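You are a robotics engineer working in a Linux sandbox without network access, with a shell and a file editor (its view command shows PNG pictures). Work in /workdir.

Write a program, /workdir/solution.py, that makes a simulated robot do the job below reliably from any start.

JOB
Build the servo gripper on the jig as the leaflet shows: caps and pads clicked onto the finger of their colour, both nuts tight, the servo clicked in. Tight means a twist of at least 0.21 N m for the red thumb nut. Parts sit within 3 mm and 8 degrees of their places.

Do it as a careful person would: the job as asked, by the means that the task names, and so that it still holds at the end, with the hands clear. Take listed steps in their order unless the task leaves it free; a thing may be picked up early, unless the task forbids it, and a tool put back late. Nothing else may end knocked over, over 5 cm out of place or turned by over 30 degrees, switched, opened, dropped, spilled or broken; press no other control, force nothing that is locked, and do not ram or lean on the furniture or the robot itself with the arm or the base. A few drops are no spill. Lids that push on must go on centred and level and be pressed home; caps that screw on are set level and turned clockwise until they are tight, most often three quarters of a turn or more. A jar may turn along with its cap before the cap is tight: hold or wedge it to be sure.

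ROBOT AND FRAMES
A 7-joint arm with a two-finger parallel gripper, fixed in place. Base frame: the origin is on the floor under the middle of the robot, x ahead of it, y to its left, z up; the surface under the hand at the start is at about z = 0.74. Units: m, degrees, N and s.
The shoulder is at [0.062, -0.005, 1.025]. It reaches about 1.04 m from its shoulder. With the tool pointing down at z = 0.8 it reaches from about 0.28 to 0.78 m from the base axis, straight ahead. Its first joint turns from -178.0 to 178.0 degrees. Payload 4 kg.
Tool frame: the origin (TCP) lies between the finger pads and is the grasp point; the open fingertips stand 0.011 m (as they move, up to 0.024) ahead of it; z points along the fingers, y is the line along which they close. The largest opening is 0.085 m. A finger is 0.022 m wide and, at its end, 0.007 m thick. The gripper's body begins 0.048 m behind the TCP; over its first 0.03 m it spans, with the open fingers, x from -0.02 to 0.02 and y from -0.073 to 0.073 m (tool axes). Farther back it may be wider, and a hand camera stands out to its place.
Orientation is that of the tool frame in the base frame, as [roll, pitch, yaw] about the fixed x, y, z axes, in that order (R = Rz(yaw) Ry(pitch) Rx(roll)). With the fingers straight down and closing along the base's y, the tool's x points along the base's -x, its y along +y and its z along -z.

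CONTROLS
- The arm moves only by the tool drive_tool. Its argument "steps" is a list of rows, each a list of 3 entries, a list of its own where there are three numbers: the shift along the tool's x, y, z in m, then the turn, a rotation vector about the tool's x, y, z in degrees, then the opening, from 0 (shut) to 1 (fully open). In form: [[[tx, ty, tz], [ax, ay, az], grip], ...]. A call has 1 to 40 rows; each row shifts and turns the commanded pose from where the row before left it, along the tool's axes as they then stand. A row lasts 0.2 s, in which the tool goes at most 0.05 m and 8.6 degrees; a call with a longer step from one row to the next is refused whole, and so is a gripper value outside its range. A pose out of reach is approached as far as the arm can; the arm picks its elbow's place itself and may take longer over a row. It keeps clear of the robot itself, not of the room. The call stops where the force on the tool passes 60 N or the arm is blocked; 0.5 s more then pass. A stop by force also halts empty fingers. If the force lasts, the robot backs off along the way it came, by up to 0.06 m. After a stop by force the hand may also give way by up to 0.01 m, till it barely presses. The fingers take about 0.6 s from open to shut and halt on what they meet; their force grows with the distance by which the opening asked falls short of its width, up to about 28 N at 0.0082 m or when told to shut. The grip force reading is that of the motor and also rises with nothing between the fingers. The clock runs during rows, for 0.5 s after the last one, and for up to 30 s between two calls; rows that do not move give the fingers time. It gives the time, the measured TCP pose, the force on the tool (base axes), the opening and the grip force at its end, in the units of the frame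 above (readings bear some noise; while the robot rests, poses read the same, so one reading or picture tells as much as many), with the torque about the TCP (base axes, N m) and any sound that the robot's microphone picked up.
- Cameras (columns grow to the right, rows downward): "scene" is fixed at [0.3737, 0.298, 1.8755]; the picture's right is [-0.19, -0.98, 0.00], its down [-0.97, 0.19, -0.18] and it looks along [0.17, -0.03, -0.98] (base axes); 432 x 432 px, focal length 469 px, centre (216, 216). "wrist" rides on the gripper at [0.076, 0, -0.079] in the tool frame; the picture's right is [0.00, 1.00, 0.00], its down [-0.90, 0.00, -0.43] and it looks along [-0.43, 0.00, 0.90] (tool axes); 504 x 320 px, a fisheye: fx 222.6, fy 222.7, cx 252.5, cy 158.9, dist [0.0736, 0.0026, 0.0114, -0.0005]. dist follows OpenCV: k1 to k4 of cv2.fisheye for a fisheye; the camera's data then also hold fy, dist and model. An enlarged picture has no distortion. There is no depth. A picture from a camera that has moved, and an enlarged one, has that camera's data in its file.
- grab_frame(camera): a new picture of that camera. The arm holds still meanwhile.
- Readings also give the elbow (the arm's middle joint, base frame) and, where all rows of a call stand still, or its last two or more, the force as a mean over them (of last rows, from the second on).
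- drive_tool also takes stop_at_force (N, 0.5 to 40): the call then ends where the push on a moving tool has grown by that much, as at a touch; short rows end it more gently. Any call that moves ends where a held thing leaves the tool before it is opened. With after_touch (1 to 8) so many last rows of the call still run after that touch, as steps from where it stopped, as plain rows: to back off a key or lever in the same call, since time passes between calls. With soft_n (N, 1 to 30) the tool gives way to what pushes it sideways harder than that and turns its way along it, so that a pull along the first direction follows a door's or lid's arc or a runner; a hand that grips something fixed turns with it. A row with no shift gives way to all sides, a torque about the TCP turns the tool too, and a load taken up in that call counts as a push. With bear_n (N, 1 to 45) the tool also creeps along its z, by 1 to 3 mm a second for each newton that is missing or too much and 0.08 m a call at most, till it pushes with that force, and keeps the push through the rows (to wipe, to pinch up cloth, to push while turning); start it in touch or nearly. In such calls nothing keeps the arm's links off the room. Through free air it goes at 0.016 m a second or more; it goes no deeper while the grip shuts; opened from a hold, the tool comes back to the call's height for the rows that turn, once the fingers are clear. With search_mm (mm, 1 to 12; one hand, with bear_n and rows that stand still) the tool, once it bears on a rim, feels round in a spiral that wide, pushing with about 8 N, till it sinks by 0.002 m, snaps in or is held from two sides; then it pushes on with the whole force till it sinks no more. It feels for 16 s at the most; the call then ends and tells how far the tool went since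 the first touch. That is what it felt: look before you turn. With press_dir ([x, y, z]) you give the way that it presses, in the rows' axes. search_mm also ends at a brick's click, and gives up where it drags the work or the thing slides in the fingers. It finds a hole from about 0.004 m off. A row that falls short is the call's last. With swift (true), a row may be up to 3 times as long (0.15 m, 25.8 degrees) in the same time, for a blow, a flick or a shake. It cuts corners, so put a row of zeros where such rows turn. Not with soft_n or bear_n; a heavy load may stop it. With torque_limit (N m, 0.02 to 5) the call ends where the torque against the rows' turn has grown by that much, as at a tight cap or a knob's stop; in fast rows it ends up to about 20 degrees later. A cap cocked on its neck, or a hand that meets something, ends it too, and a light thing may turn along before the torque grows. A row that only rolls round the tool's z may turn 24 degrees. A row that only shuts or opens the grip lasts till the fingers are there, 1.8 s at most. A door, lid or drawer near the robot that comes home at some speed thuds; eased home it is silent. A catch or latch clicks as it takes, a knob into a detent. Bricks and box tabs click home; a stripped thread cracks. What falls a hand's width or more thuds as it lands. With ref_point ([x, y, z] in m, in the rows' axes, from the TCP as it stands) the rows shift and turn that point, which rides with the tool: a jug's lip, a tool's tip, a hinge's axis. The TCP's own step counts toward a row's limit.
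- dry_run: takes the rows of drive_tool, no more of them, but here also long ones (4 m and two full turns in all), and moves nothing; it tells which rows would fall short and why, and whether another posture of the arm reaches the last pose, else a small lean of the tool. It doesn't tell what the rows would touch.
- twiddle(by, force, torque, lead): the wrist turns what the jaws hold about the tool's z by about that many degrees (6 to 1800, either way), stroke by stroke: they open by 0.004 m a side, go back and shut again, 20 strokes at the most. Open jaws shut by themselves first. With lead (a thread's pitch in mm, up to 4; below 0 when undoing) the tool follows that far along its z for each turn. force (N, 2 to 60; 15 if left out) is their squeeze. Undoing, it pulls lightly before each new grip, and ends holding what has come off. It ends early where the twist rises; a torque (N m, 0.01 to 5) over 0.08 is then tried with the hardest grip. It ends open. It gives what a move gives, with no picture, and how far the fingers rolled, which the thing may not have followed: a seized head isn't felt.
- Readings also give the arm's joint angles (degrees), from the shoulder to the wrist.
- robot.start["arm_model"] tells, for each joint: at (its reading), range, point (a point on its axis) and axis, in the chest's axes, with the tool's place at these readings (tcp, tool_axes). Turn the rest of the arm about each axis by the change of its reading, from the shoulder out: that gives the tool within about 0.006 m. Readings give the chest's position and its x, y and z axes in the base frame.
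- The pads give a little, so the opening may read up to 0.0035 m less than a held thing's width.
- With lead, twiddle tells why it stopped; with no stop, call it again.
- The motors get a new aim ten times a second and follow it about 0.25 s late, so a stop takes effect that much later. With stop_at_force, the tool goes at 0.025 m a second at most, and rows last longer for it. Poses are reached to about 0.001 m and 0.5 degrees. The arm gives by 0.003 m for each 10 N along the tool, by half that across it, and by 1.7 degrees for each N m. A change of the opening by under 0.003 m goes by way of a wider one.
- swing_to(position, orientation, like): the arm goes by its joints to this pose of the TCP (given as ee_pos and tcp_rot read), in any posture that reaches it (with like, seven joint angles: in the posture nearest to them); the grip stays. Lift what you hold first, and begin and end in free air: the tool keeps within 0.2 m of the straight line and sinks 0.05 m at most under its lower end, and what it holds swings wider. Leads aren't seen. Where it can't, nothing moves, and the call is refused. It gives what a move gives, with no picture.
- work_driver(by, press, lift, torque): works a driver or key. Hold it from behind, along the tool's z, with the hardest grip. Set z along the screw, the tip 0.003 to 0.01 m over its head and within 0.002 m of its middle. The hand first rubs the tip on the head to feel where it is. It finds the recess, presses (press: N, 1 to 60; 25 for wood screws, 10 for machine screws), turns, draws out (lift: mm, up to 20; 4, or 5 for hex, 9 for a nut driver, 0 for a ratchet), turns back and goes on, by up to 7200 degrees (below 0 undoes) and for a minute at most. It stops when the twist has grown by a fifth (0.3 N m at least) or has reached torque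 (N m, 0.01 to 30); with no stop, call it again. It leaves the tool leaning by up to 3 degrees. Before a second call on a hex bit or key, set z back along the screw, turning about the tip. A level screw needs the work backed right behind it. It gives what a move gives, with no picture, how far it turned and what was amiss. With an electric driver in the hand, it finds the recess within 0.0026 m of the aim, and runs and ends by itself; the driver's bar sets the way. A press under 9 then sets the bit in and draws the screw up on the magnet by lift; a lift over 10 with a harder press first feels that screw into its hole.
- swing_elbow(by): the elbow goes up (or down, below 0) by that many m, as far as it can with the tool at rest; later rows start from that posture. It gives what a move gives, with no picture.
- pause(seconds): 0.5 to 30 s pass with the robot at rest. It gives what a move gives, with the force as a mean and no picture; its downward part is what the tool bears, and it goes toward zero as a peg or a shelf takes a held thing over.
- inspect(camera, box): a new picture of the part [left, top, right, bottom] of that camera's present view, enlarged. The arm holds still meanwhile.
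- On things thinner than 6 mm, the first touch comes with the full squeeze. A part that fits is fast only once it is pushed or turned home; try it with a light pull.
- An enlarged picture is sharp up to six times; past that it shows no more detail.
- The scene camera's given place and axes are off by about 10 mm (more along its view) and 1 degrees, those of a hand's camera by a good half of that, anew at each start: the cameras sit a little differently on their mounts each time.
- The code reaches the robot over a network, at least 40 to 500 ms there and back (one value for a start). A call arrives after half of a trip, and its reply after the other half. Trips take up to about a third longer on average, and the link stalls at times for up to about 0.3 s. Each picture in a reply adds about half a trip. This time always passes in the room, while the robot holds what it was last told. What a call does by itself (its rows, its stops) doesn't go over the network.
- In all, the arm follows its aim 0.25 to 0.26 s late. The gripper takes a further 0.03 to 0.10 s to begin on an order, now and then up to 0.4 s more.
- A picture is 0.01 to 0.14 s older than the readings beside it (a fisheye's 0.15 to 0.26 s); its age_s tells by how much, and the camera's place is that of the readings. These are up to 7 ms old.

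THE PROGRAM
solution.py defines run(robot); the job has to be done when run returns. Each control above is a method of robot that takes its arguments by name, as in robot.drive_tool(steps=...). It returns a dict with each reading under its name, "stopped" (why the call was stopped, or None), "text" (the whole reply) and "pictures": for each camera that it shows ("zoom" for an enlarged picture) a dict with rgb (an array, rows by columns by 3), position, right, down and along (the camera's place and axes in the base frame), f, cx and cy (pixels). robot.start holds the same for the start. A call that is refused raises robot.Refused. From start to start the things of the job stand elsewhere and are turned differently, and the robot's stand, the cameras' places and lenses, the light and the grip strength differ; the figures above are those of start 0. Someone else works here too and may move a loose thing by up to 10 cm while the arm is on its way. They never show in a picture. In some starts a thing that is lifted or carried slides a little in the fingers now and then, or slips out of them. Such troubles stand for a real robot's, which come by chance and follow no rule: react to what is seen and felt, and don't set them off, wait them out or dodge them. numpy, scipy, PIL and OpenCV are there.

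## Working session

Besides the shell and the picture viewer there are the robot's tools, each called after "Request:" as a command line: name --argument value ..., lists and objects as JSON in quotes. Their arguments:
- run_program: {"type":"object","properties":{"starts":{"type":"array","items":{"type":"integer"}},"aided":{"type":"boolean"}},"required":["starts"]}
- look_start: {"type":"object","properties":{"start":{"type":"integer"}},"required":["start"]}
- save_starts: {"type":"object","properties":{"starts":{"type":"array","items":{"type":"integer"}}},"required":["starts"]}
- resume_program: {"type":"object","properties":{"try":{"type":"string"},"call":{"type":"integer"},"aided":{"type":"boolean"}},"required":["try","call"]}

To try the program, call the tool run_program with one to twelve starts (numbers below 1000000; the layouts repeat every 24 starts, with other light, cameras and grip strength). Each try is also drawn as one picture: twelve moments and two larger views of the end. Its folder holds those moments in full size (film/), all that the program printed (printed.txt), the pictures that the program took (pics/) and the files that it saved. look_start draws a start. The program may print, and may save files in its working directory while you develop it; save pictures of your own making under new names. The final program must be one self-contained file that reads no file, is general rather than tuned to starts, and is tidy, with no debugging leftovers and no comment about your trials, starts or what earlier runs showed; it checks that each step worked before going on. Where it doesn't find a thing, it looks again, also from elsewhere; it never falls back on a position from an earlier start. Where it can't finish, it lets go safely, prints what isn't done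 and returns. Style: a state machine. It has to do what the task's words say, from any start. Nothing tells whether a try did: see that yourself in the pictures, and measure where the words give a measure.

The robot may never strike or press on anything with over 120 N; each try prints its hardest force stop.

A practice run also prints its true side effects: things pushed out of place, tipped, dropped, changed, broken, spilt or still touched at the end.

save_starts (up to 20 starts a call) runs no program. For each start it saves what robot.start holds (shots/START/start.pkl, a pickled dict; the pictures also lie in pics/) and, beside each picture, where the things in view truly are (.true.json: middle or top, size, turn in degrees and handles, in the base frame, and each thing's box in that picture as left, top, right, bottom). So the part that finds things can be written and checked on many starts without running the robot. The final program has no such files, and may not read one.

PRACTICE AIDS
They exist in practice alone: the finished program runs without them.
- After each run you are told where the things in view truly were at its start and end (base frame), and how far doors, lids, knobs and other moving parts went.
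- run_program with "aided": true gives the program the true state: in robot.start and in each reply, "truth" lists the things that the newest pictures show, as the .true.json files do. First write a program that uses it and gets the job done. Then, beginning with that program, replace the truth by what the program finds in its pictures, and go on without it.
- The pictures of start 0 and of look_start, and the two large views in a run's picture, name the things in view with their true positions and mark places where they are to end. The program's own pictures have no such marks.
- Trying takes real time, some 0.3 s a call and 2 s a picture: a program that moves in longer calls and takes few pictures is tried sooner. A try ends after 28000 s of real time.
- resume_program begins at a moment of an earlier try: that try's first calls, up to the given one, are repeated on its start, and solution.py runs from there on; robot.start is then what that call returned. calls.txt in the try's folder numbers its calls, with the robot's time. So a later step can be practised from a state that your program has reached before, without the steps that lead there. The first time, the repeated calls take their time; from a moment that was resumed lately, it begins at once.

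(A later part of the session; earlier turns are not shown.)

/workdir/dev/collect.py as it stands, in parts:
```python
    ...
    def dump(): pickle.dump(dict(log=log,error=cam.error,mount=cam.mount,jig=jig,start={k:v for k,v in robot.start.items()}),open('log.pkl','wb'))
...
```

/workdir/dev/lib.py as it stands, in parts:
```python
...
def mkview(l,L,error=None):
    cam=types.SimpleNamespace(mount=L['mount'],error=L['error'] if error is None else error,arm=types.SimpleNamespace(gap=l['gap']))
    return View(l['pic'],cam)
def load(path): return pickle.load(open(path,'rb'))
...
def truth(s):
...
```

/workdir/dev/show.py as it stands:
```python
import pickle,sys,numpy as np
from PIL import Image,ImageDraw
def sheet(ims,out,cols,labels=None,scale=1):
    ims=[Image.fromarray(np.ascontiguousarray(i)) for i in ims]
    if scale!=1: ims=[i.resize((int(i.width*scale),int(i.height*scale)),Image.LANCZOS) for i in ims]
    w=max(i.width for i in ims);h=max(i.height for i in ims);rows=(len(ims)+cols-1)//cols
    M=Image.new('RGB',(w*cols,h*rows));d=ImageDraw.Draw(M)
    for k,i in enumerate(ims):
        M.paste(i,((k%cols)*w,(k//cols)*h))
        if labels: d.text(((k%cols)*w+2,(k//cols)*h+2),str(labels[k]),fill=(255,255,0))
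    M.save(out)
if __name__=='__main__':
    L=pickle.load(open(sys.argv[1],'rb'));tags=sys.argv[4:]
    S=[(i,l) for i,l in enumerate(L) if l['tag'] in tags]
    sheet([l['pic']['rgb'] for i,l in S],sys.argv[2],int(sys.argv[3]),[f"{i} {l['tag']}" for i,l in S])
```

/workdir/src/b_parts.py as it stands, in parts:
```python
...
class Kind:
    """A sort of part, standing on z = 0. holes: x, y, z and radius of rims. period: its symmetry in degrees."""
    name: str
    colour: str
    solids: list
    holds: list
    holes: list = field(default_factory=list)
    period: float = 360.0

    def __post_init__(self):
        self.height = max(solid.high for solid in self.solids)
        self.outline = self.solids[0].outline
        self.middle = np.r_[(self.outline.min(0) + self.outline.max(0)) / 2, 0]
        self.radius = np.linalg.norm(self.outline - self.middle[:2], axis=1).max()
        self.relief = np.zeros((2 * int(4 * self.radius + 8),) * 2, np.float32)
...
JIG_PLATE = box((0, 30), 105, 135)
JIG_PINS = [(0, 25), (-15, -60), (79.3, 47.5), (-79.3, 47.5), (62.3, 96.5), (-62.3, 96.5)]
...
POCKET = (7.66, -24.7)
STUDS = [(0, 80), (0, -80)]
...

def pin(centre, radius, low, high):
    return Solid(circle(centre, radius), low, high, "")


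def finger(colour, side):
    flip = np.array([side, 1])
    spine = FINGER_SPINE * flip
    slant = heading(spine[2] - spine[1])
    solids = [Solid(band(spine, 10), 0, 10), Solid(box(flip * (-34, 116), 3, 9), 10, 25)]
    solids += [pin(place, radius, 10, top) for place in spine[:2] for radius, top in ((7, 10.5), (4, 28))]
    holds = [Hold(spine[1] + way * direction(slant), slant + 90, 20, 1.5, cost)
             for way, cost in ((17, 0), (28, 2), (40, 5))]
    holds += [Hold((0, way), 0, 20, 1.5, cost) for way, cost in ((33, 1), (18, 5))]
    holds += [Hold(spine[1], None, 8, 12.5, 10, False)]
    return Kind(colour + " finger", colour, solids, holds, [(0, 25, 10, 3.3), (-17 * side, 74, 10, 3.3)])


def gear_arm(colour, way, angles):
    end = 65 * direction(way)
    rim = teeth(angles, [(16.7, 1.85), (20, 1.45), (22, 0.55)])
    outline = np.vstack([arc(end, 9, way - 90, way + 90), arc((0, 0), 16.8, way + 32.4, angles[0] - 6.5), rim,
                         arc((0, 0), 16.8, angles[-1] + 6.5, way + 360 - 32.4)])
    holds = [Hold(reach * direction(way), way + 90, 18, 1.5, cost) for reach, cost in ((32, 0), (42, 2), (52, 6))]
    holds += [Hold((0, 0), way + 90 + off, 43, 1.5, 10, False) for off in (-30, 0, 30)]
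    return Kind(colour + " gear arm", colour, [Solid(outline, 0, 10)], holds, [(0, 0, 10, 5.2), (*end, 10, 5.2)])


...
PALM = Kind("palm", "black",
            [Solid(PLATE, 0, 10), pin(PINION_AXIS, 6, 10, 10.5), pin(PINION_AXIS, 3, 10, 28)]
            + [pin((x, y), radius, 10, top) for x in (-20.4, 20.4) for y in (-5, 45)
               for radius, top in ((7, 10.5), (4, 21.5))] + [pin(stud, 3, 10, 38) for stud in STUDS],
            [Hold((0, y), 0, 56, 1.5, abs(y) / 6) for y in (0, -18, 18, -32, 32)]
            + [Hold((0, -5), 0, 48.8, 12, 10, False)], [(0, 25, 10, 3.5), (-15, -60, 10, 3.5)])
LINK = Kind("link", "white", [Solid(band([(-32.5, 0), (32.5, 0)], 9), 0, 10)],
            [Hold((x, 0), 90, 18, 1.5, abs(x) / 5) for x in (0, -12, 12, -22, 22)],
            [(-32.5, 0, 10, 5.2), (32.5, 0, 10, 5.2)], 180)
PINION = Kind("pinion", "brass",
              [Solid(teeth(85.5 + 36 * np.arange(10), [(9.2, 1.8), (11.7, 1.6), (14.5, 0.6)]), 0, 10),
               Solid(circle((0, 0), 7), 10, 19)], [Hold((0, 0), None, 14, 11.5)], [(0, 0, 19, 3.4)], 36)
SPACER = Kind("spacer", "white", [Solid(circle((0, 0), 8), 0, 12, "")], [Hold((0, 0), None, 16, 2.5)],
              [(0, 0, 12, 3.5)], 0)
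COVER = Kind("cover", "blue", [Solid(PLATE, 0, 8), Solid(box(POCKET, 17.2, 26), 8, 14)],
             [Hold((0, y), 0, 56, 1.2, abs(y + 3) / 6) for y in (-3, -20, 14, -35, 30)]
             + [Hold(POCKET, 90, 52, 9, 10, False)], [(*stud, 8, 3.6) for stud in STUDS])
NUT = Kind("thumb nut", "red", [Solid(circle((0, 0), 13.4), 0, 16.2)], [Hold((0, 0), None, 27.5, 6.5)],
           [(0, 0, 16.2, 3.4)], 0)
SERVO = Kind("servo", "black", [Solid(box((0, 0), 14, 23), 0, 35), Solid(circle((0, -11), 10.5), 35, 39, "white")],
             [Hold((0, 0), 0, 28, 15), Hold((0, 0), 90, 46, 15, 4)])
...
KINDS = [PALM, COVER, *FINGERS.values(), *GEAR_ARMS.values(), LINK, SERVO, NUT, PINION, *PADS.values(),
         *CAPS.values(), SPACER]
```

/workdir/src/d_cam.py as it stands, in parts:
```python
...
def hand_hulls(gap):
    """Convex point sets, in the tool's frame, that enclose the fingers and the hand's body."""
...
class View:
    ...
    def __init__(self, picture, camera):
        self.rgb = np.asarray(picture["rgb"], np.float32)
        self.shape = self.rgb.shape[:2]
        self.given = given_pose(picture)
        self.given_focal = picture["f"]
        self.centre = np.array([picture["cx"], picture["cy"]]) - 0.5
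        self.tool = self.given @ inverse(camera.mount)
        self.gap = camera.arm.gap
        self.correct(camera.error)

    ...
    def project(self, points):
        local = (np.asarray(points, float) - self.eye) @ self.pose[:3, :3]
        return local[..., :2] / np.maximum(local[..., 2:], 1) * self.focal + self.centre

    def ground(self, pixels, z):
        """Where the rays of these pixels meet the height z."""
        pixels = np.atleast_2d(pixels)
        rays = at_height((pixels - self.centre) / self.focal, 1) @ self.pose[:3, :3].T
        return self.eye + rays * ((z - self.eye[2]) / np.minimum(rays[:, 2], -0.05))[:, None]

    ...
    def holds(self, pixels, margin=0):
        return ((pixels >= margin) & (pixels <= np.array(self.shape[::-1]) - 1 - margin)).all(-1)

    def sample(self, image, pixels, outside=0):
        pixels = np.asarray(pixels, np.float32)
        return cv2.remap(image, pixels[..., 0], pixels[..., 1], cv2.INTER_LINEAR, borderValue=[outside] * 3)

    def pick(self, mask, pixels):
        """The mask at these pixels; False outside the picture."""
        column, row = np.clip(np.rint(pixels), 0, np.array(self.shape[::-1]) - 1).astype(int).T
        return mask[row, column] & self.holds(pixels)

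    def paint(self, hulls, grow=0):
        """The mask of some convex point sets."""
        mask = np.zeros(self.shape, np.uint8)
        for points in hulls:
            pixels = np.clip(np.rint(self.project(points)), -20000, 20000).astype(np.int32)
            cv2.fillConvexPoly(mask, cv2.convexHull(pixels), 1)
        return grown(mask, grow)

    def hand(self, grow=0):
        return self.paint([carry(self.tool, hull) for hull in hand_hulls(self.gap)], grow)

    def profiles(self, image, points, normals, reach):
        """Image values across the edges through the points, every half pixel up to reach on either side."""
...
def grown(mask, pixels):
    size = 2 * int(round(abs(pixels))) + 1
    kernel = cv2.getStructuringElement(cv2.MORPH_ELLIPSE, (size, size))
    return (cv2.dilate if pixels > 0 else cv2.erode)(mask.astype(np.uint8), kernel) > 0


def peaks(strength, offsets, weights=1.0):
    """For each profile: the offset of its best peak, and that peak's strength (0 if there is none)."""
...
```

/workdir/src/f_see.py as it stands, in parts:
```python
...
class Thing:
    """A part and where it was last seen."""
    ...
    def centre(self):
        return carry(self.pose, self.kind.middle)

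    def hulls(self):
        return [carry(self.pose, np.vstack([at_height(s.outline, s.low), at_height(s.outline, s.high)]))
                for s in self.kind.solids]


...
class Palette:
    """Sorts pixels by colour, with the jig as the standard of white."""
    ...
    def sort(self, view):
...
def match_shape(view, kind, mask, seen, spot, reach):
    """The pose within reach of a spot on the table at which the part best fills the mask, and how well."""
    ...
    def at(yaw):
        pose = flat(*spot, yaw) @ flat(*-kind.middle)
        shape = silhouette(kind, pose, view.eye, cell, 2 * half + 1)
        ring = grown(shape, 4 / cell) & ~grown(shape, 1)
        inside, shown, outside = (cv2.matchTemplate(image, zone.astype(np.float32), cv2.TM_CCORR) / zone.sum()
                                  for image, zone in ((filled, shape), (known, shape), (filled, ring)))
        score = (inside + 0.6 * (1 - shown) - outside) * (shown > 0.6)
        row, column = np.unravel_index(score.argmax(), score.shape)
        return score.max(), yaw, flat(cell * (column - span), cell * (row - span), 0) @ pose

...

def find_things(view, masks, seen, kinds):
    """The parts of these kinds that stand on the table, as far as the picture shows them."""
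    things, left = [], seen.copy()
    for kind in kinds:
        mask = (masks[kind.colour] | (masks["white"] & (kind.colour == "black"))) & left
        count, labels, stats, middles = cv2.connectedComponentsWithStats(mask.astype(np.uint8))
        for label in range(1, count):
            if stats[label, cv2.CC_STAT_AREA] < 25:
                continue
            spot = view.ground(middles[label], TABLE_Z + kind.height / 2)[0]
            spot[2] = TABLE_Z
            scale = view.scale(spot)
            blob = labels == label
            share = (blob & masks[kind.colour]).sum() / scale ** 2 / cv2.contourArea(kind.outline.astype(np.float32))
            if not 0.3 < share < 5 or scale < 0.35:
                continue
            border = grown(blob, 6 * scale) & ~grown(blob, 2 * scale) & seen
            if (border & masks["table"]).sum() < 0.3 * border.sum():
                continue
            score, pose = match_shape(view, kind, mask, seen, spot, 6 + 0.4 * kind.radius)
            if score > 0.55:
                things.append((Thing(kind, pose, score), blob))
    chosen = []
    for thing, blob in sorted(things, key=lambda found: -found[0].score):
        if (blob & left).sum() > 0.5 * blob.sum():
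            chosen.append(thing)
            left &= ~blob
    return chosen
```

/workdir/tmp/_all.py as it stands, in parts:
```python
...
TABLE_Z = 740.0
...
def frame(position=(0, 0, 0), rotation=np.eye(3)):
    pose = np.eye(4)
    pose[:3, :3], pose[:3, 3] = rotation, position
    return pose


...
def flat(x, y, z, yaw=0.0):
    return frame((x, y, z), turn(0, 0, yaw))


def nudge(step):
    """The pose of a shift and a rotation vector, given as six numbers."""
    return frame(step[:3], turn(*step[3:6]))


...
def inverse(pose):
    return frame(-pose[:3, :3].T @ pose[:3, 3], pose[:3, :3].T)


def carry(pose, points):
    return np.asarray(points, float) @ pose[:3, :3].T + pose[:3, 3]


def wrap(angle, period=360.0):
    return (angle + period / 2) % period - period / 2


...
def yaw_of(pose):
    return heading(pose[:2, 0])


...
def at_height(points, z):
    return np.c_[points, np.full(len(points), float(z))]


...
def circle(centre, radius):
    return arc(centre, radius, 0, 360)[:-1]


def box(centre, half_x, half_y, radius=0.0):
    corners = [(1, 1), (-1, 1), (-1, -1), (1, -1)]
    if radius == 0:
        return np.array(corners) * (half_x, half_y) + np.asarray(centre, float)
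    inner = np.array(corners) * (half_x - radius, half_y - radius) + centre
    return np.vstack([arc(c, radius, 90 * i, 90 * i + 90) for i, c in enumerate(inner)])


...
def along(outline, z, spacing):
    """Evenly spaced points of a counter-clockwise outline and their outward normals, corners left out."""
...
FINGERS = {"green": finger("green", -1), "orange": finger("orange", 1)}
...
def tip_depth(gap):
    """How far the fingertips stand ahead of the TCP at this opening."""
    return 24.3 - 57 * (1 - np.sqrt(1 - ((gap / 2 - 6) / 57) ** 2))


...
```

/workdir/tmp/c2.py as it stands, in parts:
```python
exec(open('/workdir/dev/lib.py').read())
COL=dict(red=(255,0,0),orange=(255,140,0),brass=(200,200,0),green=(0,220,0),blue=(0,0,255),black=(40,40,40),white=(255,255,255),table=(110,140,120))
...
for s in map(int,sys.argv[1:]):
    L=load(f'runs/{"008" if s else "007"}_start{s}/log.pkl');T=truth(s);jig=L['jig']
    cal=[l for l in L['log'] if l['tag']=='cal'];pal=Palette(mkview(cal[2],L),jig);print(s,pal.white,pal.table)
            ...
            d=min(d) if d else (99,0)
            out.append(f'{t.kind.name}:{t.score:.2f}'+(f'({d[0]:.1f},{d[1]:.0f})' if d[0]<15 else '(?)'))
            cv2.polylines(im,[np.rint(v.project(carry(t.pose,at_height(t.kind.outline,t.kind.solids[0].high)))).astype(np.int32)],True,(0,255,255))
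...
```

View /workdir/tmp/a.png

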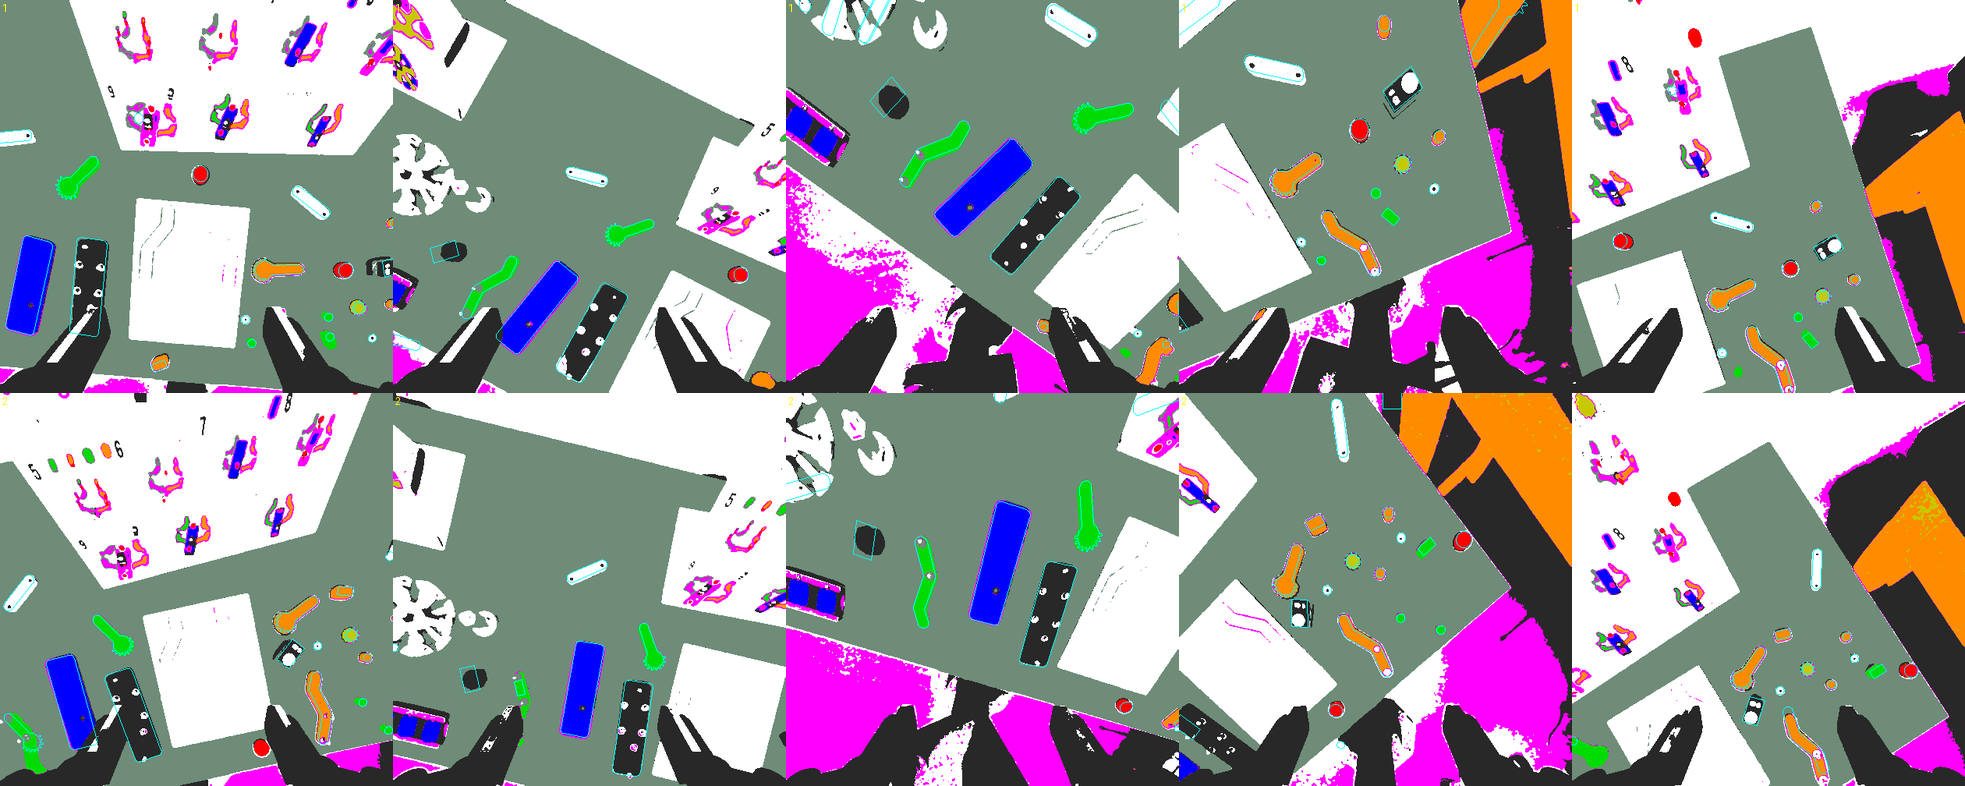

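```bash
cd /workdir && python3 - <<'E'
s=open('src/b_parts.py').read()
s=s.replace("holes: x, y, z and radius of rims.","rims: outline and height of its holes.")
s=s.replace("    holes: list = field(default_factory=list)","    rims: list = field(default_factory=list)")
s=s.replace("def pin(centre","def holes(centres, radius, z):\n    return [(circle(centre, radius), z) for centre in centres]\n\n\ndef pin(centre")
s=s.replace("[(0, 25, 10, 3.3), (-17 * side, 74, 10, 3.3)]","holes([(0, 25), (-17 * side, 74)], 3.3, 10)")
s=s.replace("[(0, 0, 10, 5.2), (*end, 10, 5.2)]","holes([(0, 0), end], 4.8, 10)")
s=s.replace("[(0, 25, 10, 3.5), (-15, -60, 10, 3.5)]","holes(JIG_PINS[:2], 3.5, 10)")
s=s.replace("[(-32.5, 0, 10, 5.2), (32.5, 0, 10, 5.2)]","holes([(-32.5, 0), (32.5, 0)], 4.8, 10)")
s=s.replace("[(0, 0, 19, 3.4)], 36)","holes([(0, 0)], 3.4, 19), 36)")
s=s.replace("[(0, 0, 12, 3.5)]","holes([(0, 0)], 3.5, 12)")
s=s.replace("[(*stud, 8, 3.6) for stud in STUDS])","\n             holes(STUDS, 3.6, 8) + [(box(POCKET, 14.7, 23.7), 14)])").replace("False)], \n","False)],\n")
s=s.replace("[(0, 0, 16.2, 3.4)]","holes([(0, 0)], 3.4, 16.2)")
open('src/b_parts.py','w').write(s)
s=open('src/f_see.py').read()
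i=s.index("def find_things")
s=s[:i].replace("""        score = (inside + 0.6 * (1 - shown) - outside) * (shown > 0.6)
""","""        score = inside + 0.3 * (1 - shown) - outside
""")+'''def blobs_like(view, masks, seen, kind):
    """Patches of the part's colour and roughly its size that the table surrounds: mask, patch and its spot."""
    mask = (masks[kind.colour] | (masks["white"] & (kind.colour == "black"))) & seen
    count, labels, stats, middles = cv2.connectedComponentsWithStats(mask.astype(np.uint8))
    area = cv2.contourArea(kind.outline.astype(np.float32))
    for label in np.flatnonzero(stats[1:, cv2.CC_STAT_AREA] > 25) + 1:
        spot = np.r_[view.ground(middles[label], TABLE_Z + kind.height / 2)[0, :2], TABLE_Z]
        scale, blob = view.scale(spot), labels == label
        if scale < 0.35 or not 0.35 < (blob & masks[kind.colour]).sum() / scale ** 2 / area < 5:
            continue
        near = grown(blob, min(2 * scale, 4))
        border = grown(near, min(4 * scale, 10)) & ~near & seen
        cut = near[[0, -1]].any() or near[:, [0, -1]].any() or (near & view.hand(6)).any()
        if (border & masks["table"]).sum() > 0.3 * border.sum() and not (cut and kind.radius < 40):
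            yield mask, blob, spot


def with_horn(view, masks, thing):
    """The servo, turned so that its white horn is where the picture has it; None if it has none."""
    horn = SERVO.solids[1]
    poses = [thing.pose, thing.pose @ flat(0, 0, 0, 180)]
    shares = [view.pick(masks["white"], view.project(carry(pose, along(horn.outline, horn.high, 2)[0] * (0.6, 1, 1)))).mean()
              for pose in poses]
    return Thing(SERVO, poses[np.argmax(shares)], thing.score + 0.1) if max(shares) > 0.5 else None


def find_things(view, masks, seen, kinds):
    """The parts of these kinds that stand on the table, as far as the picture shows them."""
    found = []
    for kind in kinds:
        for mask, blob, spot in blobs_like(view, masks, seen, kind):
            score, pose = match_shape(view, kind, mask, seen, spot, 6 + 0.4 * kind.radius)
            thing = Thing(kind, pose, score)
            thing = with_horn(view, masks, thing) if kind is SERVO else thing
            if thing and thing.score > 0.68:
                found.append((thing, blob))
    things, taken = [], np.zeros(view.shape, bool)
    for thing, blob in sorted(found, key=lambda pair: -pair[0].score - 0.2 * (pair[0].kind.radius > 40)):
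        shape = thing.mask(view)
        if (shape & taken).sum() < 0.4 * shape.sum():
            things.append(thing)
            taken |= grown(shape, 2)
    return things


# ---------------------------------------------------------------- measuring a part by its edges

ON_TABLE = (5, 5, 0.01, 0.01, 0.01, 5)


def model_edges(view, kind, pose, metal=False):
    """Points of the part's edges that the camera can see, with their normals and directions, in its frame."""
    eye = carry(inverse(pose), view.eye)
    spacing = float(np.clip(kind.radius / 20, 0.8, 3))
    edges = [along(outline, z, spacing) for outline, z in kind.rims]
    for solid in kind.solids:
        if solid.colour != "" or metal or solid is kind.solids[0]:
            top, normals = along(solid.outline, solid.high, spacing)
            side = (solid.high - solid.low) * ((eye - top) * normals).sum(1) / (eye[2] - solid.high)
            plain = (side < 0) | (side > 1.5)
            edges.append((top[plain], normals[plain]))
            if solid.colour != "":
                edges.append((at_height(top[side > 0, :2], solid.low), normals[side > 0]))
    points, normals = (np.vstack(part) for part in zip(*edges))
    rays = (eye - points) / (eye - points)[:, 2:]
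    way = (points + 0.4 * normals)[:, None] + np.arange(1, kind.height + 1)[:, None] * rays[:, None]
    free = (kind.top(way) < way[..., 2] + 0.01).all(1)
    world = carry(pose, points)
    between = np.abs(carry(inverse(view.tool), world)[:, 1]) < view.gap / 2 - 1
    in_hand = between & (carry(inverse(view.tool), world)[:, 2] < tip_depth(view.gap) + 15)
    pixels = view.project(world)
    free &= view.holds(pixels, 3) & (in_hand | ~view.pick(view.hand(4), pixels))
    return points[free], np.stack([normals, np.cross((0, 0, 1), normals)], 1)[free]


def edge_scores(view, kind, poses, blur, metal=False):
    """For each pose: how strongly the picture has edges where the part would have them."""
    points, normals = model_edges(view, kind, poses[len(poses) // 2], metal)
    if len(points) < 10:
        return np.zeros(len(poses))
    sigma = max(0.8, blur * view.scale(poses[0][:3, 3]))
    image = cv2.GaussianBlur(view.level, (0, 0), sigma) * sigma
    first = poses[len(poses) // 2]
    ways = view.project(carry(first, points + 0.1 * normals[:, 1])) - view.project(carry(first, points))
    ways /= np.linalg.norm(ways, axis=1)[:, None] + 1e-9
    poses = np.array(poses)
    pixels = view.project(points @ poses[:, :3, :3].transpose(0, 2, 1) + poses[:, None, :3, 3])
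    across, down = (view.sample(np.gradient(image, axis=axis), pixels) for axis in (1, 0))
    strength = np.linalg.norm(across * ways[:, 1:] - down * ways[:, :1], axis=2)
    return (strength / (strength + 0.06)).mean(1)


def fit_edges(view, kind, pose, spread, pivot=None, reaches=(2.5, 1.2, 0.7)):
    """Fits a part's pose to the picture's edges. spread: how far it may shift and turn about the pivot's axes.

    Returns the pose and the share of the edges that were found.
    """
    pivot = pose @ flat(*kind.middle) if pivot is None else pivot
    local, spread, x, share = inverse(pivot) @ pose, np.array(spread, float), np.zeros(6), 0.0
    for reach in reaches:
        points, normals = model_edges(view, kind, pose)
        if len(points) < 12:
            return pose, 0.0
        scale = view.scale(carry(pose, kind.middle))
        pixels, across, offsets, values, inside = view.profiles(
            view.level, carry(pose, points), normals @ pose[:3, :3].T, reach * scale + 3)
        slope = np.linalg.norm(ndimage.gaussian_filter1d(values, 2, axis=1, order=1, mode="nearest"), axis=2)
        offset, strength = peaks(slope[:, 3:-3], offsets[3:-3], 1 / (1 + (offsets[3:-3] / (reach * scale + 1)) ** 2))
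        good = inside & (strength > 0.008)
        found, weight = pixels + offset[:, None] * across, np.minimum(strength / 0.03, 1) * good

        def misses(x):
            return ((view.project(carry(pivot @ nudge(x * spread) @ local, points)) - found) * across).sum(1) / scale

        for _ in range(4):
            robust = np.sqrt(weight / (1 + (misses(x) / (reach / 4)) ** 2) * 30 / len(points)) / 0.12
            x = least_squares(lambda x: np.r_[robust * misses(x), x], x, max_nfev=3).x
        pose = pivot @ nudge(x * spread) @ local
        share = (good & (np.abs(misses(x)) < 0.25 + 0.5 / scale)).sum() / max(inside.sum(), 1)
    return pose, share


def settle(view, thing):
    """The exact pose of a part that stands on the table, and the share of its edges found."""
    kind = thing.kind
    middle = thing.pose @ flat(*kind.middle)
    turns = {PINION: np.arange(-18, 18, 2), PALM: (0, 180), COVER: (0, 180)}.get(kind, (0,))
    fits = [fit_edges(view, kind, middle @ flat(0, 0, 0, yaw) @ flat(*-kind.middle), ON_TABLE)
            for yaw in (turns if len(turns) < 3 else turns[::3])]
    return max(fits, key=lambda fit: edge_scores(view, kind, [fit[0]], 0.3, metal=True)[0])
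'''
s=s.replace('''    def hulls(self):
        return [carry(self.pose, np.vstack([at_height(s.outline, s.low), at_height(s.outline, s.high)]))
                for s in self.kind.solids]
''','''    def mask(self, view):
        image = np.zeros(view.shape, np.uint8)
        for solid in self.kind.solids:
            for z in np.linspace(solid.low, solid.high, 2 + int((solid.high - solid.low) / 3)):
                pixels = view.project(carry(self.pose, at_height(solid.outline, z)))
                cv2.fillPoly(image, [np.clip(np.rint(pixels), -20000, 20000).astype(np.int32)], 1)
        return image > 0
''')
open('src/f_see.py','w').write(s)
s=open('src/d_cam.py').read()
s=s.replace("        self.shape = self.rgb.shape[:2]\n","        self.level = np.log(self.rgb + 20)\n        self.shape = self.rgb.shape[:2]\n        self.hands = {}\n")
s=s.replace('''        return self.paint([carry(self.tool, hull) for hull in hand_hulls(self.gap)], grow)
''','''        if grow not in self.hands:
            self.hands[grow] = self.paint([carry(self.tool, hull) for hull in hand_hulls(self.gap)], grow)
        return self.hands[grow]
''')
open('src/d_cam.py','w').write(s)
E
cat > tmp/c3.py <<'E'
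exec(open('/workdir/dev/lib.py').read())
for s in map(int,sys.argv[1:]):
    L=load(f'runs/{"008" if s else "007"}_start{s}/log.pkl');T=truth(s);jig=L['jig']
    cal=[l for l in L['log'] if l['tag']=='cal'];pal=Palette(mkview(cal[2],L),jig);print(s)
    allt=[];t0=time.time()
    for l in L['log']:
        if l['tag']!='survey': continue
        v=mkview(l,L);m=pal.sort(v)
        plate=v.paint([carry(jig,np.vstack([at_height(JIG_PLATE,0),at_height(JIG_PLATE,-8)]))],2)
        for t in find_things(v,m,~v.hand(6)&~plate,KINDS):
            t.pose,t.share=settle(v,t);allt.append(t)
    groups=[]
    for t in sorted(allt,key=lambda t:-t.score):
        for g in groups:
            if np.linalg.norm(g[0].centre-t.centre)<15: g.append(t);break
        else: groups.append([t])
    for g in sorted(groups,key=lambda g:KINDS.index(g[0].kind)):
        out=[]
        for t in g:
            d=[(np.linalg.norm(carry(P,k.middle)-t.centre),wrap(yaw_of(P)-yaw_of(t.pose),k.period or 1)) for k,P in T if k is t.kind]
            d=min(d) if d else (99,0)
            out.append(('' if t.kind is g[0].kind else t.kind.name)+f'{t.score:.2f}/{t.share:.2f}'+(f'({d[0]:.1f},{d[1]:.0f})' if d[0]<15 else f'(?{yaw_of(t.pose):.0f})'))
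        print('  ',g[0].kind.name,carry(inverse(jig),g[0].centre)[:2].round(),*out)
    print(len(groups),time.time()-t0)
E
python3 tmp/c3.py 1 2 4
```

```text
1
   palm [-185.  -12.] 0.92/0.94(0.7,0) 0.87/0.79(3.4,1) 0.72/0.88(4.2,0)
   cover [-299.  -18.] 0.96/0.82(0.3,-0) 0.95/0.78(1.1,-0) 0.92/0.75(0.3,-0)
   green finger [-396.  -25.] 0.82/0.86(0.3,0)
   orange finger [201. -89.] 0.79/0.68(1.2,1)
   green gear arm [-215.  194.] 0.93/0.48(1.7,0) 0.93/0.80(1.9,0) 0.92/0.84(1.5,0)
   green gear arm [-384.    4.] 0.70/0.32(?40)
   orange gear arm [168.  53.] 0.93/0.79(1.3,0) 0.92/0.77(1.4,-0) 0.92/0.89(1.9,0)
   orange gear arm [189. -62.] 0.68/0.36(?-129)
   link [214. 185.] 0.93/0.83(1.0,-0) 0.91/0.86(1.6,-0) 0.90/0.89(2.0,-0)
   link [-334.  248.] 0.90/0.64(1.3,0) 0.89/0.79(1.9,0) 0.74/0.85(1.6,0)
   link [149. 280.] 0.70/0.86(?139)
   servo [364.  79.] 0.86/0.84(?57) 0.80/0.61(?59)
   thumb nut [292.  67.] 0.93/0.85(?-13) 0.89/0.63(?-3) 0.83/0.58(?4)
   thumb nut [  8. 213.] 0.90/0.58(?-10) 0.85/0.66(?5) 0.84/0.61(?7)
   pinion [334.  -3.] 0.84/0.69(1.6,0) 0.81/0.62(1.0,17) 0.77/0.62(1.1,1)
   green pad [285. -70.] 0.94/0.84(0.6,0) 0.89/0.80(0.3,-2)
   green cap [277. -25.] 0.95/0.42(0.7,-0) 0.89/0.56(1.1,0) 0.89/0.81(1.2,0)
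   green cap [136. -90.] 0.86/0.75(0.1,-0) 0.85/0.78(0.5,-0)
   orange cap [401.   8.] 0.91/0.72(1.5,-0) 0.88/0.78(1.0,0)
   orange cap [376. 163.] 0.91/0.67(?-7) 0.91/0.80(?-1)
   spacer [120. -45.] 0.85/0.96(1.0,0) 0.85/1.00(0.2,-0) 0.82/1.00(0.7,0)
   spacer [369. -60.] 0.84/0.81(0.9,-0) 0.81/0.71(2.6,-0)
22 27.671713829040527
2
   palm [-166.  -23.] 0.94/0.67(0.8,0) 0.75/0.61(3.5,0) 0.72/0.84(0.7,0)
   cover [-279.   28.] 0.97/0.82(0.9,0) 0.97/0.76(0.8,0) 0.78/0.85(1.1,0)
   green finger [-394.  -38.] 0.83/0.60(0.9,-0)
   orange finger [199. -88.] 0.82/0.79(1.4,-0) 0.80/0.89(0.8,-0)
   green gear arm [-171.  138.] 0.95/0.72(0.5,-0) 0.94/0.84(0.2,-0) 0.94/0.67(0.3,-0)
   orange gear arm [188. 102.] 0.95/0.93(1.4,0) 0.94/0.82(1.2,0) 0.93/0.91(1.3,-0)
   link [409. 205.] 0.92/0.82(1.0,0) 0.92/0.65(1.0,0)
   link [-323.  256.] 0.90/0.64(0.3,-0) 0.87/0.69(0.4,-0)
   servo [154.  33.] 0.95/0.78(?-95) 0.92/0.79(?-95) 0.91/0.68(?-95)
   thumb nut [  71. -141.] 0.87/0.80(?-9) 0.81/0.67(?8)
   thumb nut [453. -65.] 0.85/0.67(?4) 0.84/0.67(?11)
   pinion [285.  43.] 0.84/0.66(0.9,-1) 0.81/0.67(1.1,-1) 0.79/0.61(1.0,18)
   green pad [396. -31.] 0.91/1.00(?50) 0.90/0.86(?50)
   orange pad [279. 126.] 0.93/1.00(1.2,-1) 0.92/0.66(0.8,-0) 0.91/0.72(1.2,1)
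   green cap [283. -93.] 0.94/0.57(1.5,0) 0.89/0.80(0.8,-0)
   green cap [ 326. -160.] 0.88/0.66(1.1,0)
   orange cap [308.  -7.] 0.92/0.59(1.7,-0) 0.89/0.69(1.3,0) 0.86/0.71(1.5,0)
   orange cap [385.  56.] 0.90/0.71(0.7,0) 0.88/0.77(0.5,-0)
   spacer [375.  11.] 0.90/0.84(1.4,-0) 0.85/1.00(0.8,0)
   spacer [216.  36.] 0.89/1.00(1.0,0) 0.82/0.86(1.0,0) 0.80/0.85(1.0,-0)
20 35.13720703125
4
   palm [-175.  -36.] 0.92/0.70(1.2,1) 0.92/0.67(0.8,0)
   palm [-173.  -55.] 0.73/0.73(?135)
   cover [-259.  -55.] 0.96/0.69(1.3,1) 0.96/0.78(0.7,1)
   orange finger [140. -97.] 0.88/0.77(0.8,1) 0.82/0.64(1.3,0)
   green gear arm [-209.  116.] 0.95/0.84(2.1,-0) 0.94/0.65(1.2,0) 0.93/0.70(1.0,0)
   green gear arm [-373.  -56.] 0.74/0.31(?58) 0.69/0.43(?52)
   orange gear arm [270. 119.] 0.94/0.81(0.5,0) 0.93/0.76(1.0,0) 0.93/0.77(1.7,0)
   orange gear arm [127. -70.] 0.75/0.27(?-127)
   link [351. -45.] 0.94/0.63(0.2,1) 0.83/0.58(1.7,0)
   link [-358.  189.] 0.93/0.76(1.4,0) 0.92/0.52(2.5,0) 0.73/0.43(1.0,-4)
   servo [402. 205.] 0.76/0.67(?-147) 0.74/0.38(?-162)
   thumb nut [234.  43.] 0.95/0.83(?13) 0.89/0.61(?-11) 0.83/0.56(?-7)
   thumb nut [  13. -149.] 0.89/0.76(?4)
   pinion [256. -32.] 0.85/0.59(1.6,0) 0.82/0.57(0.7,-0) 0.79/0.58(0.2,-18)
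   green pad [371.  72.] 0.92/0.94(0.8,0) 0.89/0.88(1.0,-0)
   orange pad [135. 122.] 0.92/0.95(0.5,0) 0.92/0.88(1.4,-1) 0.92/0.84(0.7,-0)
   green cap [304.  21.] 0.94/0.47(1.1,0) 0.91/0.54(0.9,0) 0.89/0.74(1.4,-0)
   green cap [ 423. -151.] 0.88/0.77(0.3,0)
   orange cap [426. -63.] 0.91/0.70(0.8,0) 0.86/0.68(1.2,-0)
   orange cap [ 316. -123.] 0.89/0.55(?3) 0.84/0.72(?-8)
   spacer [189. 131.] 0.94/0.99(0.6,0) 0.91/0.91(1.6,0) 0.84/0.73(0.8,0)
   spacer [167.  12.] 0.89/0.93(1.4,-0) 0.87/0.74(0.5,-0) 0.83/0.76(0.6,0)
   spacer [-194.    9.] 0.79/0.78(?-15)
23 27.93925404548645
```

```bash
cd /workdir && python3 - <<'E'
s=open('src/f_see.py').read()
s=s.replace('''    mask = (masks[kind.colour] | (masks["white"] & (kind.colour == "black"))) & seen
    count, labels, stats, middles = cv2.connectedComponentsWithStats(mask.astype(np.uint8))
''','''    mask = masks[kind.colour] & seen
    if kind.colour == "black":
        mask |= masks["white"] & seen
    elif kind in FINGERS.values():
        mask |= grown(grown(mask, 9 * view.near_scale), -9 * view.near_scale) & ~masks["table"] & seen
    count, labels, stats, middles = cv2.connectedComponentsWithStats(mask.astype(np.uint8))
''').replace("9 * view.near_scale","gap").replace('''        mask |= grown(grown(mask, gap)''','''        gap = min(15, 9 * view.focal / (view.eye[2] - TABLE_Z))
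        mask |= grown(grown(mask, gap)''')
open('src/f_see.py','w').write(s)
E
cat > tmp/c4.py <<'E'
exec(open('/workdir/dev/lib.py').read())
L=load('runs/007_start0/log.pkl');jig=L['jig'];T=truth(0)
cal=[l for l in L['log'] if l['tag']=='cal'];pal=Palette(mkview(cal[3],L),jig)
G=load('runs/004_start0/log.pkl');ims=[];lab=[]
for i,l in enumerate(G):
    if 'f' not in l['pic'] or l['pic']['rgb'].shape[0]!=504: continue
    if sys.argv[1:] and l['tag'] not in sys.argv[1:]: continue
    l['gap']=85;v=mkview(l,L);t0=time.time();m=pal.sort(v)
    plate=v.paint([carry(jig,np.vstack([at_height(JIG_PLATE,0),at_height(JIG_PLATE,-8)]))],2)
    th=find_things(v,m,~v.hand(6)&~plate,KINDS);t1=time.time();im=v.rgb.astype(np.uint8).copy();out=[]
    for t in th:
        p0=t.centre;t.pose,sh=settle(v,t)
        out.append(f'{t.kind.name} {t.score:.2f}/{sh:.2f} {t.centre[:2].round(2)} {wrap(yaw_of(t.pose),t.kind.period or 1e-3):.1f} d{np.linalg.norm(p0-t.centre):.1f}')
        for p in v.project(carry(t.pose,model_edges(v,t.kind,t.pose)[0])): cv2.circle(im,tuple(np.rint(p*16).astype(int)),20,(0,255,255),-1,cv2.LINE_AA,4)
    print(i,l['tag'],round(v.scale(v.ground([252,252],740)[0]),1),f'{t1-t0:.1f}+{time.time()-t1:.1f}s',*out,sep=' | ');ims.append(im);lab.append(i)
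pickle.dump((ims,lab),open('tmp/ims.pkl','wb'))
E
python3 tmp/c4.py
```

```text
0 | jig | 1.2 | 1.8+0.8s | orange gear arm 0.92/0.94 [719.25  17.84] 6.9 d1.5 | palm 0.76/0.93 [523.99 331.19] -77.1 d0.9 | orange cap 0.91/0.75 [628.37  18.02] 0.0 d0.4 | spacer 0.88/1.00 [610.72 -30.52] 0.0 d0.1
1 | jig | 1.2 | 2.5+0.5s | orange gear arm 0.86/0.91 [719.28  18.15] 6.7 d0.9 | orange pad 0.92/0.57 [463.94 250.31] -44.8 d1.0 | orange cap 0.89/0.71 [628.31  18.65] -0.0 d1.2
2 | jig | 1.2 | 3.3+0.6s | orange gear arm 0.71/0.30 [532.18  10.07] -176.6 d0.5 | orange gear arm 0.70/0.94 [719.09  17.92] 6.6 d1.3 | orange cap 0.90/0.72 [628.29  18.24] 0.0 d0.4 | spacer 0.87/1.00 [610.61 -30.5 ] 0.0 d0.5
3 | jig | 1.2 | 1.4+0.4s | orange gear arm 0.84/0.92 [719.3   17.53] 6.8 d0.2 | orange cap 0.93/0.58 [628.31  17.58] -0.0 d0.7 | orange finger 0.71/0.59 [500.99  -4.11] -92.7 d1.1
4 | jig | 1.2 | 2.6+0.7s | orange gear arm 0.93/0.92 [719.21  17.48] 6.9 d1.8 | orange pad 0.93/0.62 [463.82 249.05] -46.5 d0.4 | orange cap 0.92/0.61 [628.08  17.71] 0.0 d0.6 | link 0.69/0.09 [860.91  67.7 ] 27.4 d2.3 | spacer 0.82/1.00 [610.42 -31.01] -0.0 d0.2
5 | jig | 1.2 | 2.1+0.5s | orange gear arm 0.94/0.96 [719.39  17.4 ] 6.6 d0.8 | palm 0.77/0.96 [523.56 330.99] -77.3 d0.6 | orange pad 0.91/0.49 [465.   249.76] -45.2 d0.4
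6 | palm | 1.8 | 1.5+0.3s | palm 0.85/0.85 [523.74 331.47] -77.3 d0.6 | orange pad 0.93/0.74 [463.84 250.48] -44.3 d0.5
7 | palm | 1.8 | 1.8+0.7s | palm 0.93/0.77 [525.51 331.75] -77.3 d2.3 | orange pad 0.93/0.81 [464.07 250.29] -44.5 d0.6 | cover 0.70/0.69 [564.57 437.11] -84.3 d2.0
8 | palm | 1.8 | 1.0+0.3s | palm 0.91/0.86 [524.05 331.11] -77.3 d1.2
9 | palm | 1.8 | 1.1+0.3s | palm 0.77/0.91 [523.67 331.27] -77.3 d2.9 | orange pad 0.92/0.59 [464.05 250.26] -44.4 d1.3
10 | palm | 1.8 | 1.3+0.7s | palm 0.94/0.58 [523.75 331.35] -76.9 d1.6 | cover 0.93/0.78 [564.09 437.25] -84.5 d1.6 | orange pad 0.76/0.85 [464.02 250.86] -44.6 d0.6
11 | palm | 1.8 | 1.6+0.6s | palm 0.87/0.88 [523.79 331.28] -77.0 d1.7 | cover 0.79/0.70 [567.43 437.03] -84.3 d1.9
12 | ofinger | 2.5 | 1.1+0.2s | orange finger 0.85/0.97 [502.7   -2.14] -92.4 d0.4
13 | ofinger | 2.5 | 0.7+0.1s | orange finger 0.90/0.95 [502.66  -2.14] -92.5 d0.6
14 | ofinger | 2.5 | 0.7+0.2s | orange finger 0.86/0.93 [502.46  -2.48] -92.5 d0.3
15 | ofinger | 2.5 | 0.6+0.2s | orange finger 0.88/0.90 [502.59  -2.4 ] -92.5 d0.8
16 | ofinger | 2.5 | 1.1+0.5s | link 0.93/0.86 [650.95 -91.93] 80.8 d0.3 | orange finger 0.88/0.92 [502.67  -2.24] -92.5 d1.8 | orange cap 0.89/0.62 [626.35  18.04] 0.0 d1.3 | spacer 0.73/0.93 [610.19 -30.8 ] 0.0 d0.5
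17 | ofinger | 2.5 | 1.0+0.2s | orange finger 0.93/0.89 [502.47  -2.32] -92.4 d1.2
18 | ogear | 3.8 | 0.7+0.2s | orange gear arm 0.89/0.83 [718.75  17.58] 6.8 d1.1
19 | ogear | 3.8 | 0.8+0.1s | orange gear arm 0.90/0.90 [718.61  17.56] 6.8 d1.7
20 | ogear | 3.8 | 0.6+0.1s | orange gear arm 0.92/0.87 [718.57  17.39] 6.8 d0.6
21 | ogear | 3.8 | 0.8+0.2s | orange gear arm 0.90/0.95 [718.62  17.5 ] 6.9 d0.8
22 | ogear | 3.8 | 1.0+0.1s | orange gear arm 0.95/0.92 [718.81  17.44] 6.8 d0.6
23 | ogear | 3.8 | 1.0+0.2s | orange gear arm 0.89/0.88 [718.66  17.31] 6.9 d0.9
24 | link | 4.3 | 0.3+0.2s | link 0.86/0.82 [650.11 -91.75] 80.8 d0.2
25 | link | 4.2 | 0.2+0.1s | link 0.84/0.75 [649.98 -92.17] 80.8 d1.0
26 | link | 4.3 | 0.2+0.1s | link 0.87/0.88 [649.93 -92.01] 80.8 d0.6
27 | link | 4.3 | 0.2+0.1s | link 0.84/0.85 [650.29 -91.84] 80.8 d1.1
28 | link | 4.2 | 0.4+0.3s | link 0.91/0.80 [649.61 -92.14] 80.8 d0.8 | spacer 0.72/0.93 [ 731.63 -113.34] 0.0 d0.6
29 | link | 4.2 | 0.8+0.2s | link 0.80/0.88 [649.92 -92.74] 80.8 d0.8 | orange cap 0.88/0.50 [627.27  15.43] 0.0 d0.4
30 | pinion | 6.7 | 0.1+0.0s
31 | pinion | 7.0 | 0.1+1.0s | pinion 0.71/0.91 [ 534.78 -205.14] 13.3 d1.7
32 | pinion | 7.0 | 0.2+1.2s | pinion 0.73/0.90 [ 534.91 -205.25] 13.4 d2.1
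33 | pinion | 7.0 | 0.1+1.1s | pinion 0.72/0.89 [ 534.91 -205.38] 13.5 d0.6
34 | pinion | 5.8 | 0.2+1.1s | pinion 0.82/0.88 [ 534.87 -205.38] 13.5 d0.3
35 | pinion | 6.1 | 0.2+1.1s | pinion 0.81/0.89 [ 534.81 -205.44] 13.3 d0.9
36 | nut | 6.9 | 0.2+0.2s | thumb nut 0.90/0.34 [ 551.62 -147.02] -0.0 d0.3
37 | nut | 7.2 | 0.2+0.2s | thumb nut 0.90/0.41 [ 551.64 -147.28] -0.0 d1.2
38 | nut | 7.2 | 0.2+0.2s | thumb nut 0.90/0.42 [ 551.85 -146.89] -0.0 d1.3
39 | nut | 7.2 | 0.2+0.2s | thumb nut 0.90/0.51 [ 552.15 -146.74] 0.0 d0.7
40 | nut | 6.0 | 0.2+0.2s | thumb nut 0.88/0.53 [ 551.69 -146.95] -0.0 d0.6
41 | nut | 6.0 | 0.1+0.1s | thumb nut 0.89/0.49 [ 551.45 -147.5 ] -0.0 d0.4
42 | cover | 1.9 | 1.1+0.6s | cover 0.95/0.82 [564.7  437.02] -84.6 d1.6 | palm 0.92/0.94 [523.86 331.49] -77.2 d0.3
43 | cover | 1.8 | 1.7+0.3s | cover 0.95/0.70 [564.98 437.18] -84.6 d1.5
44 | cover | 1.8 | 1.2+0.6s | cover 0.93/0.76 [564.76 437.2 ] -84.5 d1.2 | palm 0.68/0.83 [523.83 331.49] -77.3 d2.8
45 | cover | 1.8 | 1.4+0.2s | cover 0.94/0.71 [565.16 436.82] -84.6 d0.6
46 | cover | 1.9 | 2.1+0.6s | cover 0.95/0.81 [564.62 436.86] -84.6 d0.8 | green finger 0.72/0.98 [611.36 562.04] -93.6 d2.6 | green gear arm 0.72/0.93 [730.46 422.1 ] -143.0 d0.9
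47 | cover | 1.9 | 1.7+0.3s | cover 0.94/0.69 [565.51 436.56] -84.4 d1.7
48 | spacer | 6.8 | 0.2+0.2s | spacer 0.81/0.73 [609.92 -30.78] -0.0 d0.1
49 | spacer | 7.1 | 0.1+0.1s | spacer 0.82/0.94 [610.08 -31.03] -0.0 d0.2
50 | spacer | 7.1 | 0.1+0.1s | spacer 0.90/0.92 [609.73 -31.02] 0.0 d0.2
51 | spacer | 7.1 | 0.1+0.2s | spacer 0.90/0.84 [609.97 -31.3 ] -0.0 d0.1
52 | spacer | 6.0 | 0.4+0.1s | spacer 0.91/0.89 [609.99 -31.16] 0.0 d0.9
53 | spacer | 6.0 | 0.5+0.2s | orange cap 0.90/0.54 [627.56  17.17] -0.0 d0.7 | spacer 0.84/0.98 [609.96 -31.24] -0.0 d0.8
54 | cap | 6.8 | 0.2+0.1s | orange cap 0.96/0.60 [ 451.05 -104.44] -0.0 d0.2
55 | cap | 7.1 | 0.2+0.1s | orange cap 0.90/0.63 [ 451.1 -104.1] -0.0 d0.1
56 | cap | 7.1 | 0.2+0.1s | orange cap 0.91/0.62 [ 451.05 -104.3 ] 0.0 d0.1
57 | cap | 7.1 | 0.2+0.1s | orange cap 0.92/0.71 [ 450.91 -104.77] -0.0 d0.1
58 | cap | 5.9 | 0.5+0.1s | orange cap 0.90/0.64 [ 450.96 -104.85] 0.0 d0.5
59 | pad | 6.7 | 0.2+0.1s | orange pad 0.91/0.99 [463.42 250.6 ] -44.8 d0.4
60 | pad | 7.0 | 0.2+0.1s | orange pad 0.90/0.75 [463.52 250.54] -44.9 d1.0
61 | pad | 7.0 | 0.2+0.1s | orange pad 0.87/0.77 [463.47 250.08] -44.7 d0.4
62 | pad | 7.0 | 0.4+0.1s | orange pad 0.94/0.83 [464.09 249.89] -44.9 d0.3
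63 | pad | 5.8 | 0.2+0.0s
64 | pad | 5.8 | 0.4+0.1s | orange pad 0.95/0.79 [463.8  250.11] -44.3 d0.2
65 | servo | 4.8 | 0.3+0.2s | servo 1.02/0.56 [712.23 -58.59] 40.4 d0.9
66 | servo | 5.0 | 0.3+0.3s | servo 0.94/0.47 [712.7  -58.27] 37.7 d1.0 | spacer 0.91/1.00 [ 732.13 -112.76] 0.0 d0.3
67 | servo | 5.0 | 0.3+0.2s | servo 0.91/0.50 [712.41 -58.99] 40.1 d0.9
68 | servo | 5.0 | 0.4+0.0s
69 | servo | 4.8 | 0.4+0.1s | servo 0.96/0.65 [711.96 -59.27] 40.2 d0.4
70 | servo | 4.9 | 0.8+0.1s | orange gear arm 0.81/0.77 [718.29  17.26] 6.9 d0.9
71 | ggear | 3.8 | 0.5+0.1s | green gear arm 0.90/0.85 [729.51 421.65] -142.9 d0.4
72 | ggear | 3.8 | 0.8+0.1s | green gear arm 0.93/0.90 [729.78 421.49] -142.9 d1.2
73 | gfinger | 2.5 | 0.8+0.1s | green finger 0.87/0.97 [611.82 562.04] -93.7 d0.7
74 | gfinger | 2.5 | 1.1+0.2s | green finger 0.89/0.90 [611.92 562.04] -93.6 d0.9
```

```bash
cd /workdir && python3 - <<'E'
import pickle,sys
sys.path.insert(0,'dev')
from show import sheet
ims,lab=pickle.load(open('tmp/ims.pkl','rb'))
sel=[7,20,25,30,37,39,45,47,49,55,61,63,65,66,68,14]
sheet([ims[lab.index(i)] for i in sel],'tmp/a.png',4,sel,0.98)
E
```

```text
(no output)
```

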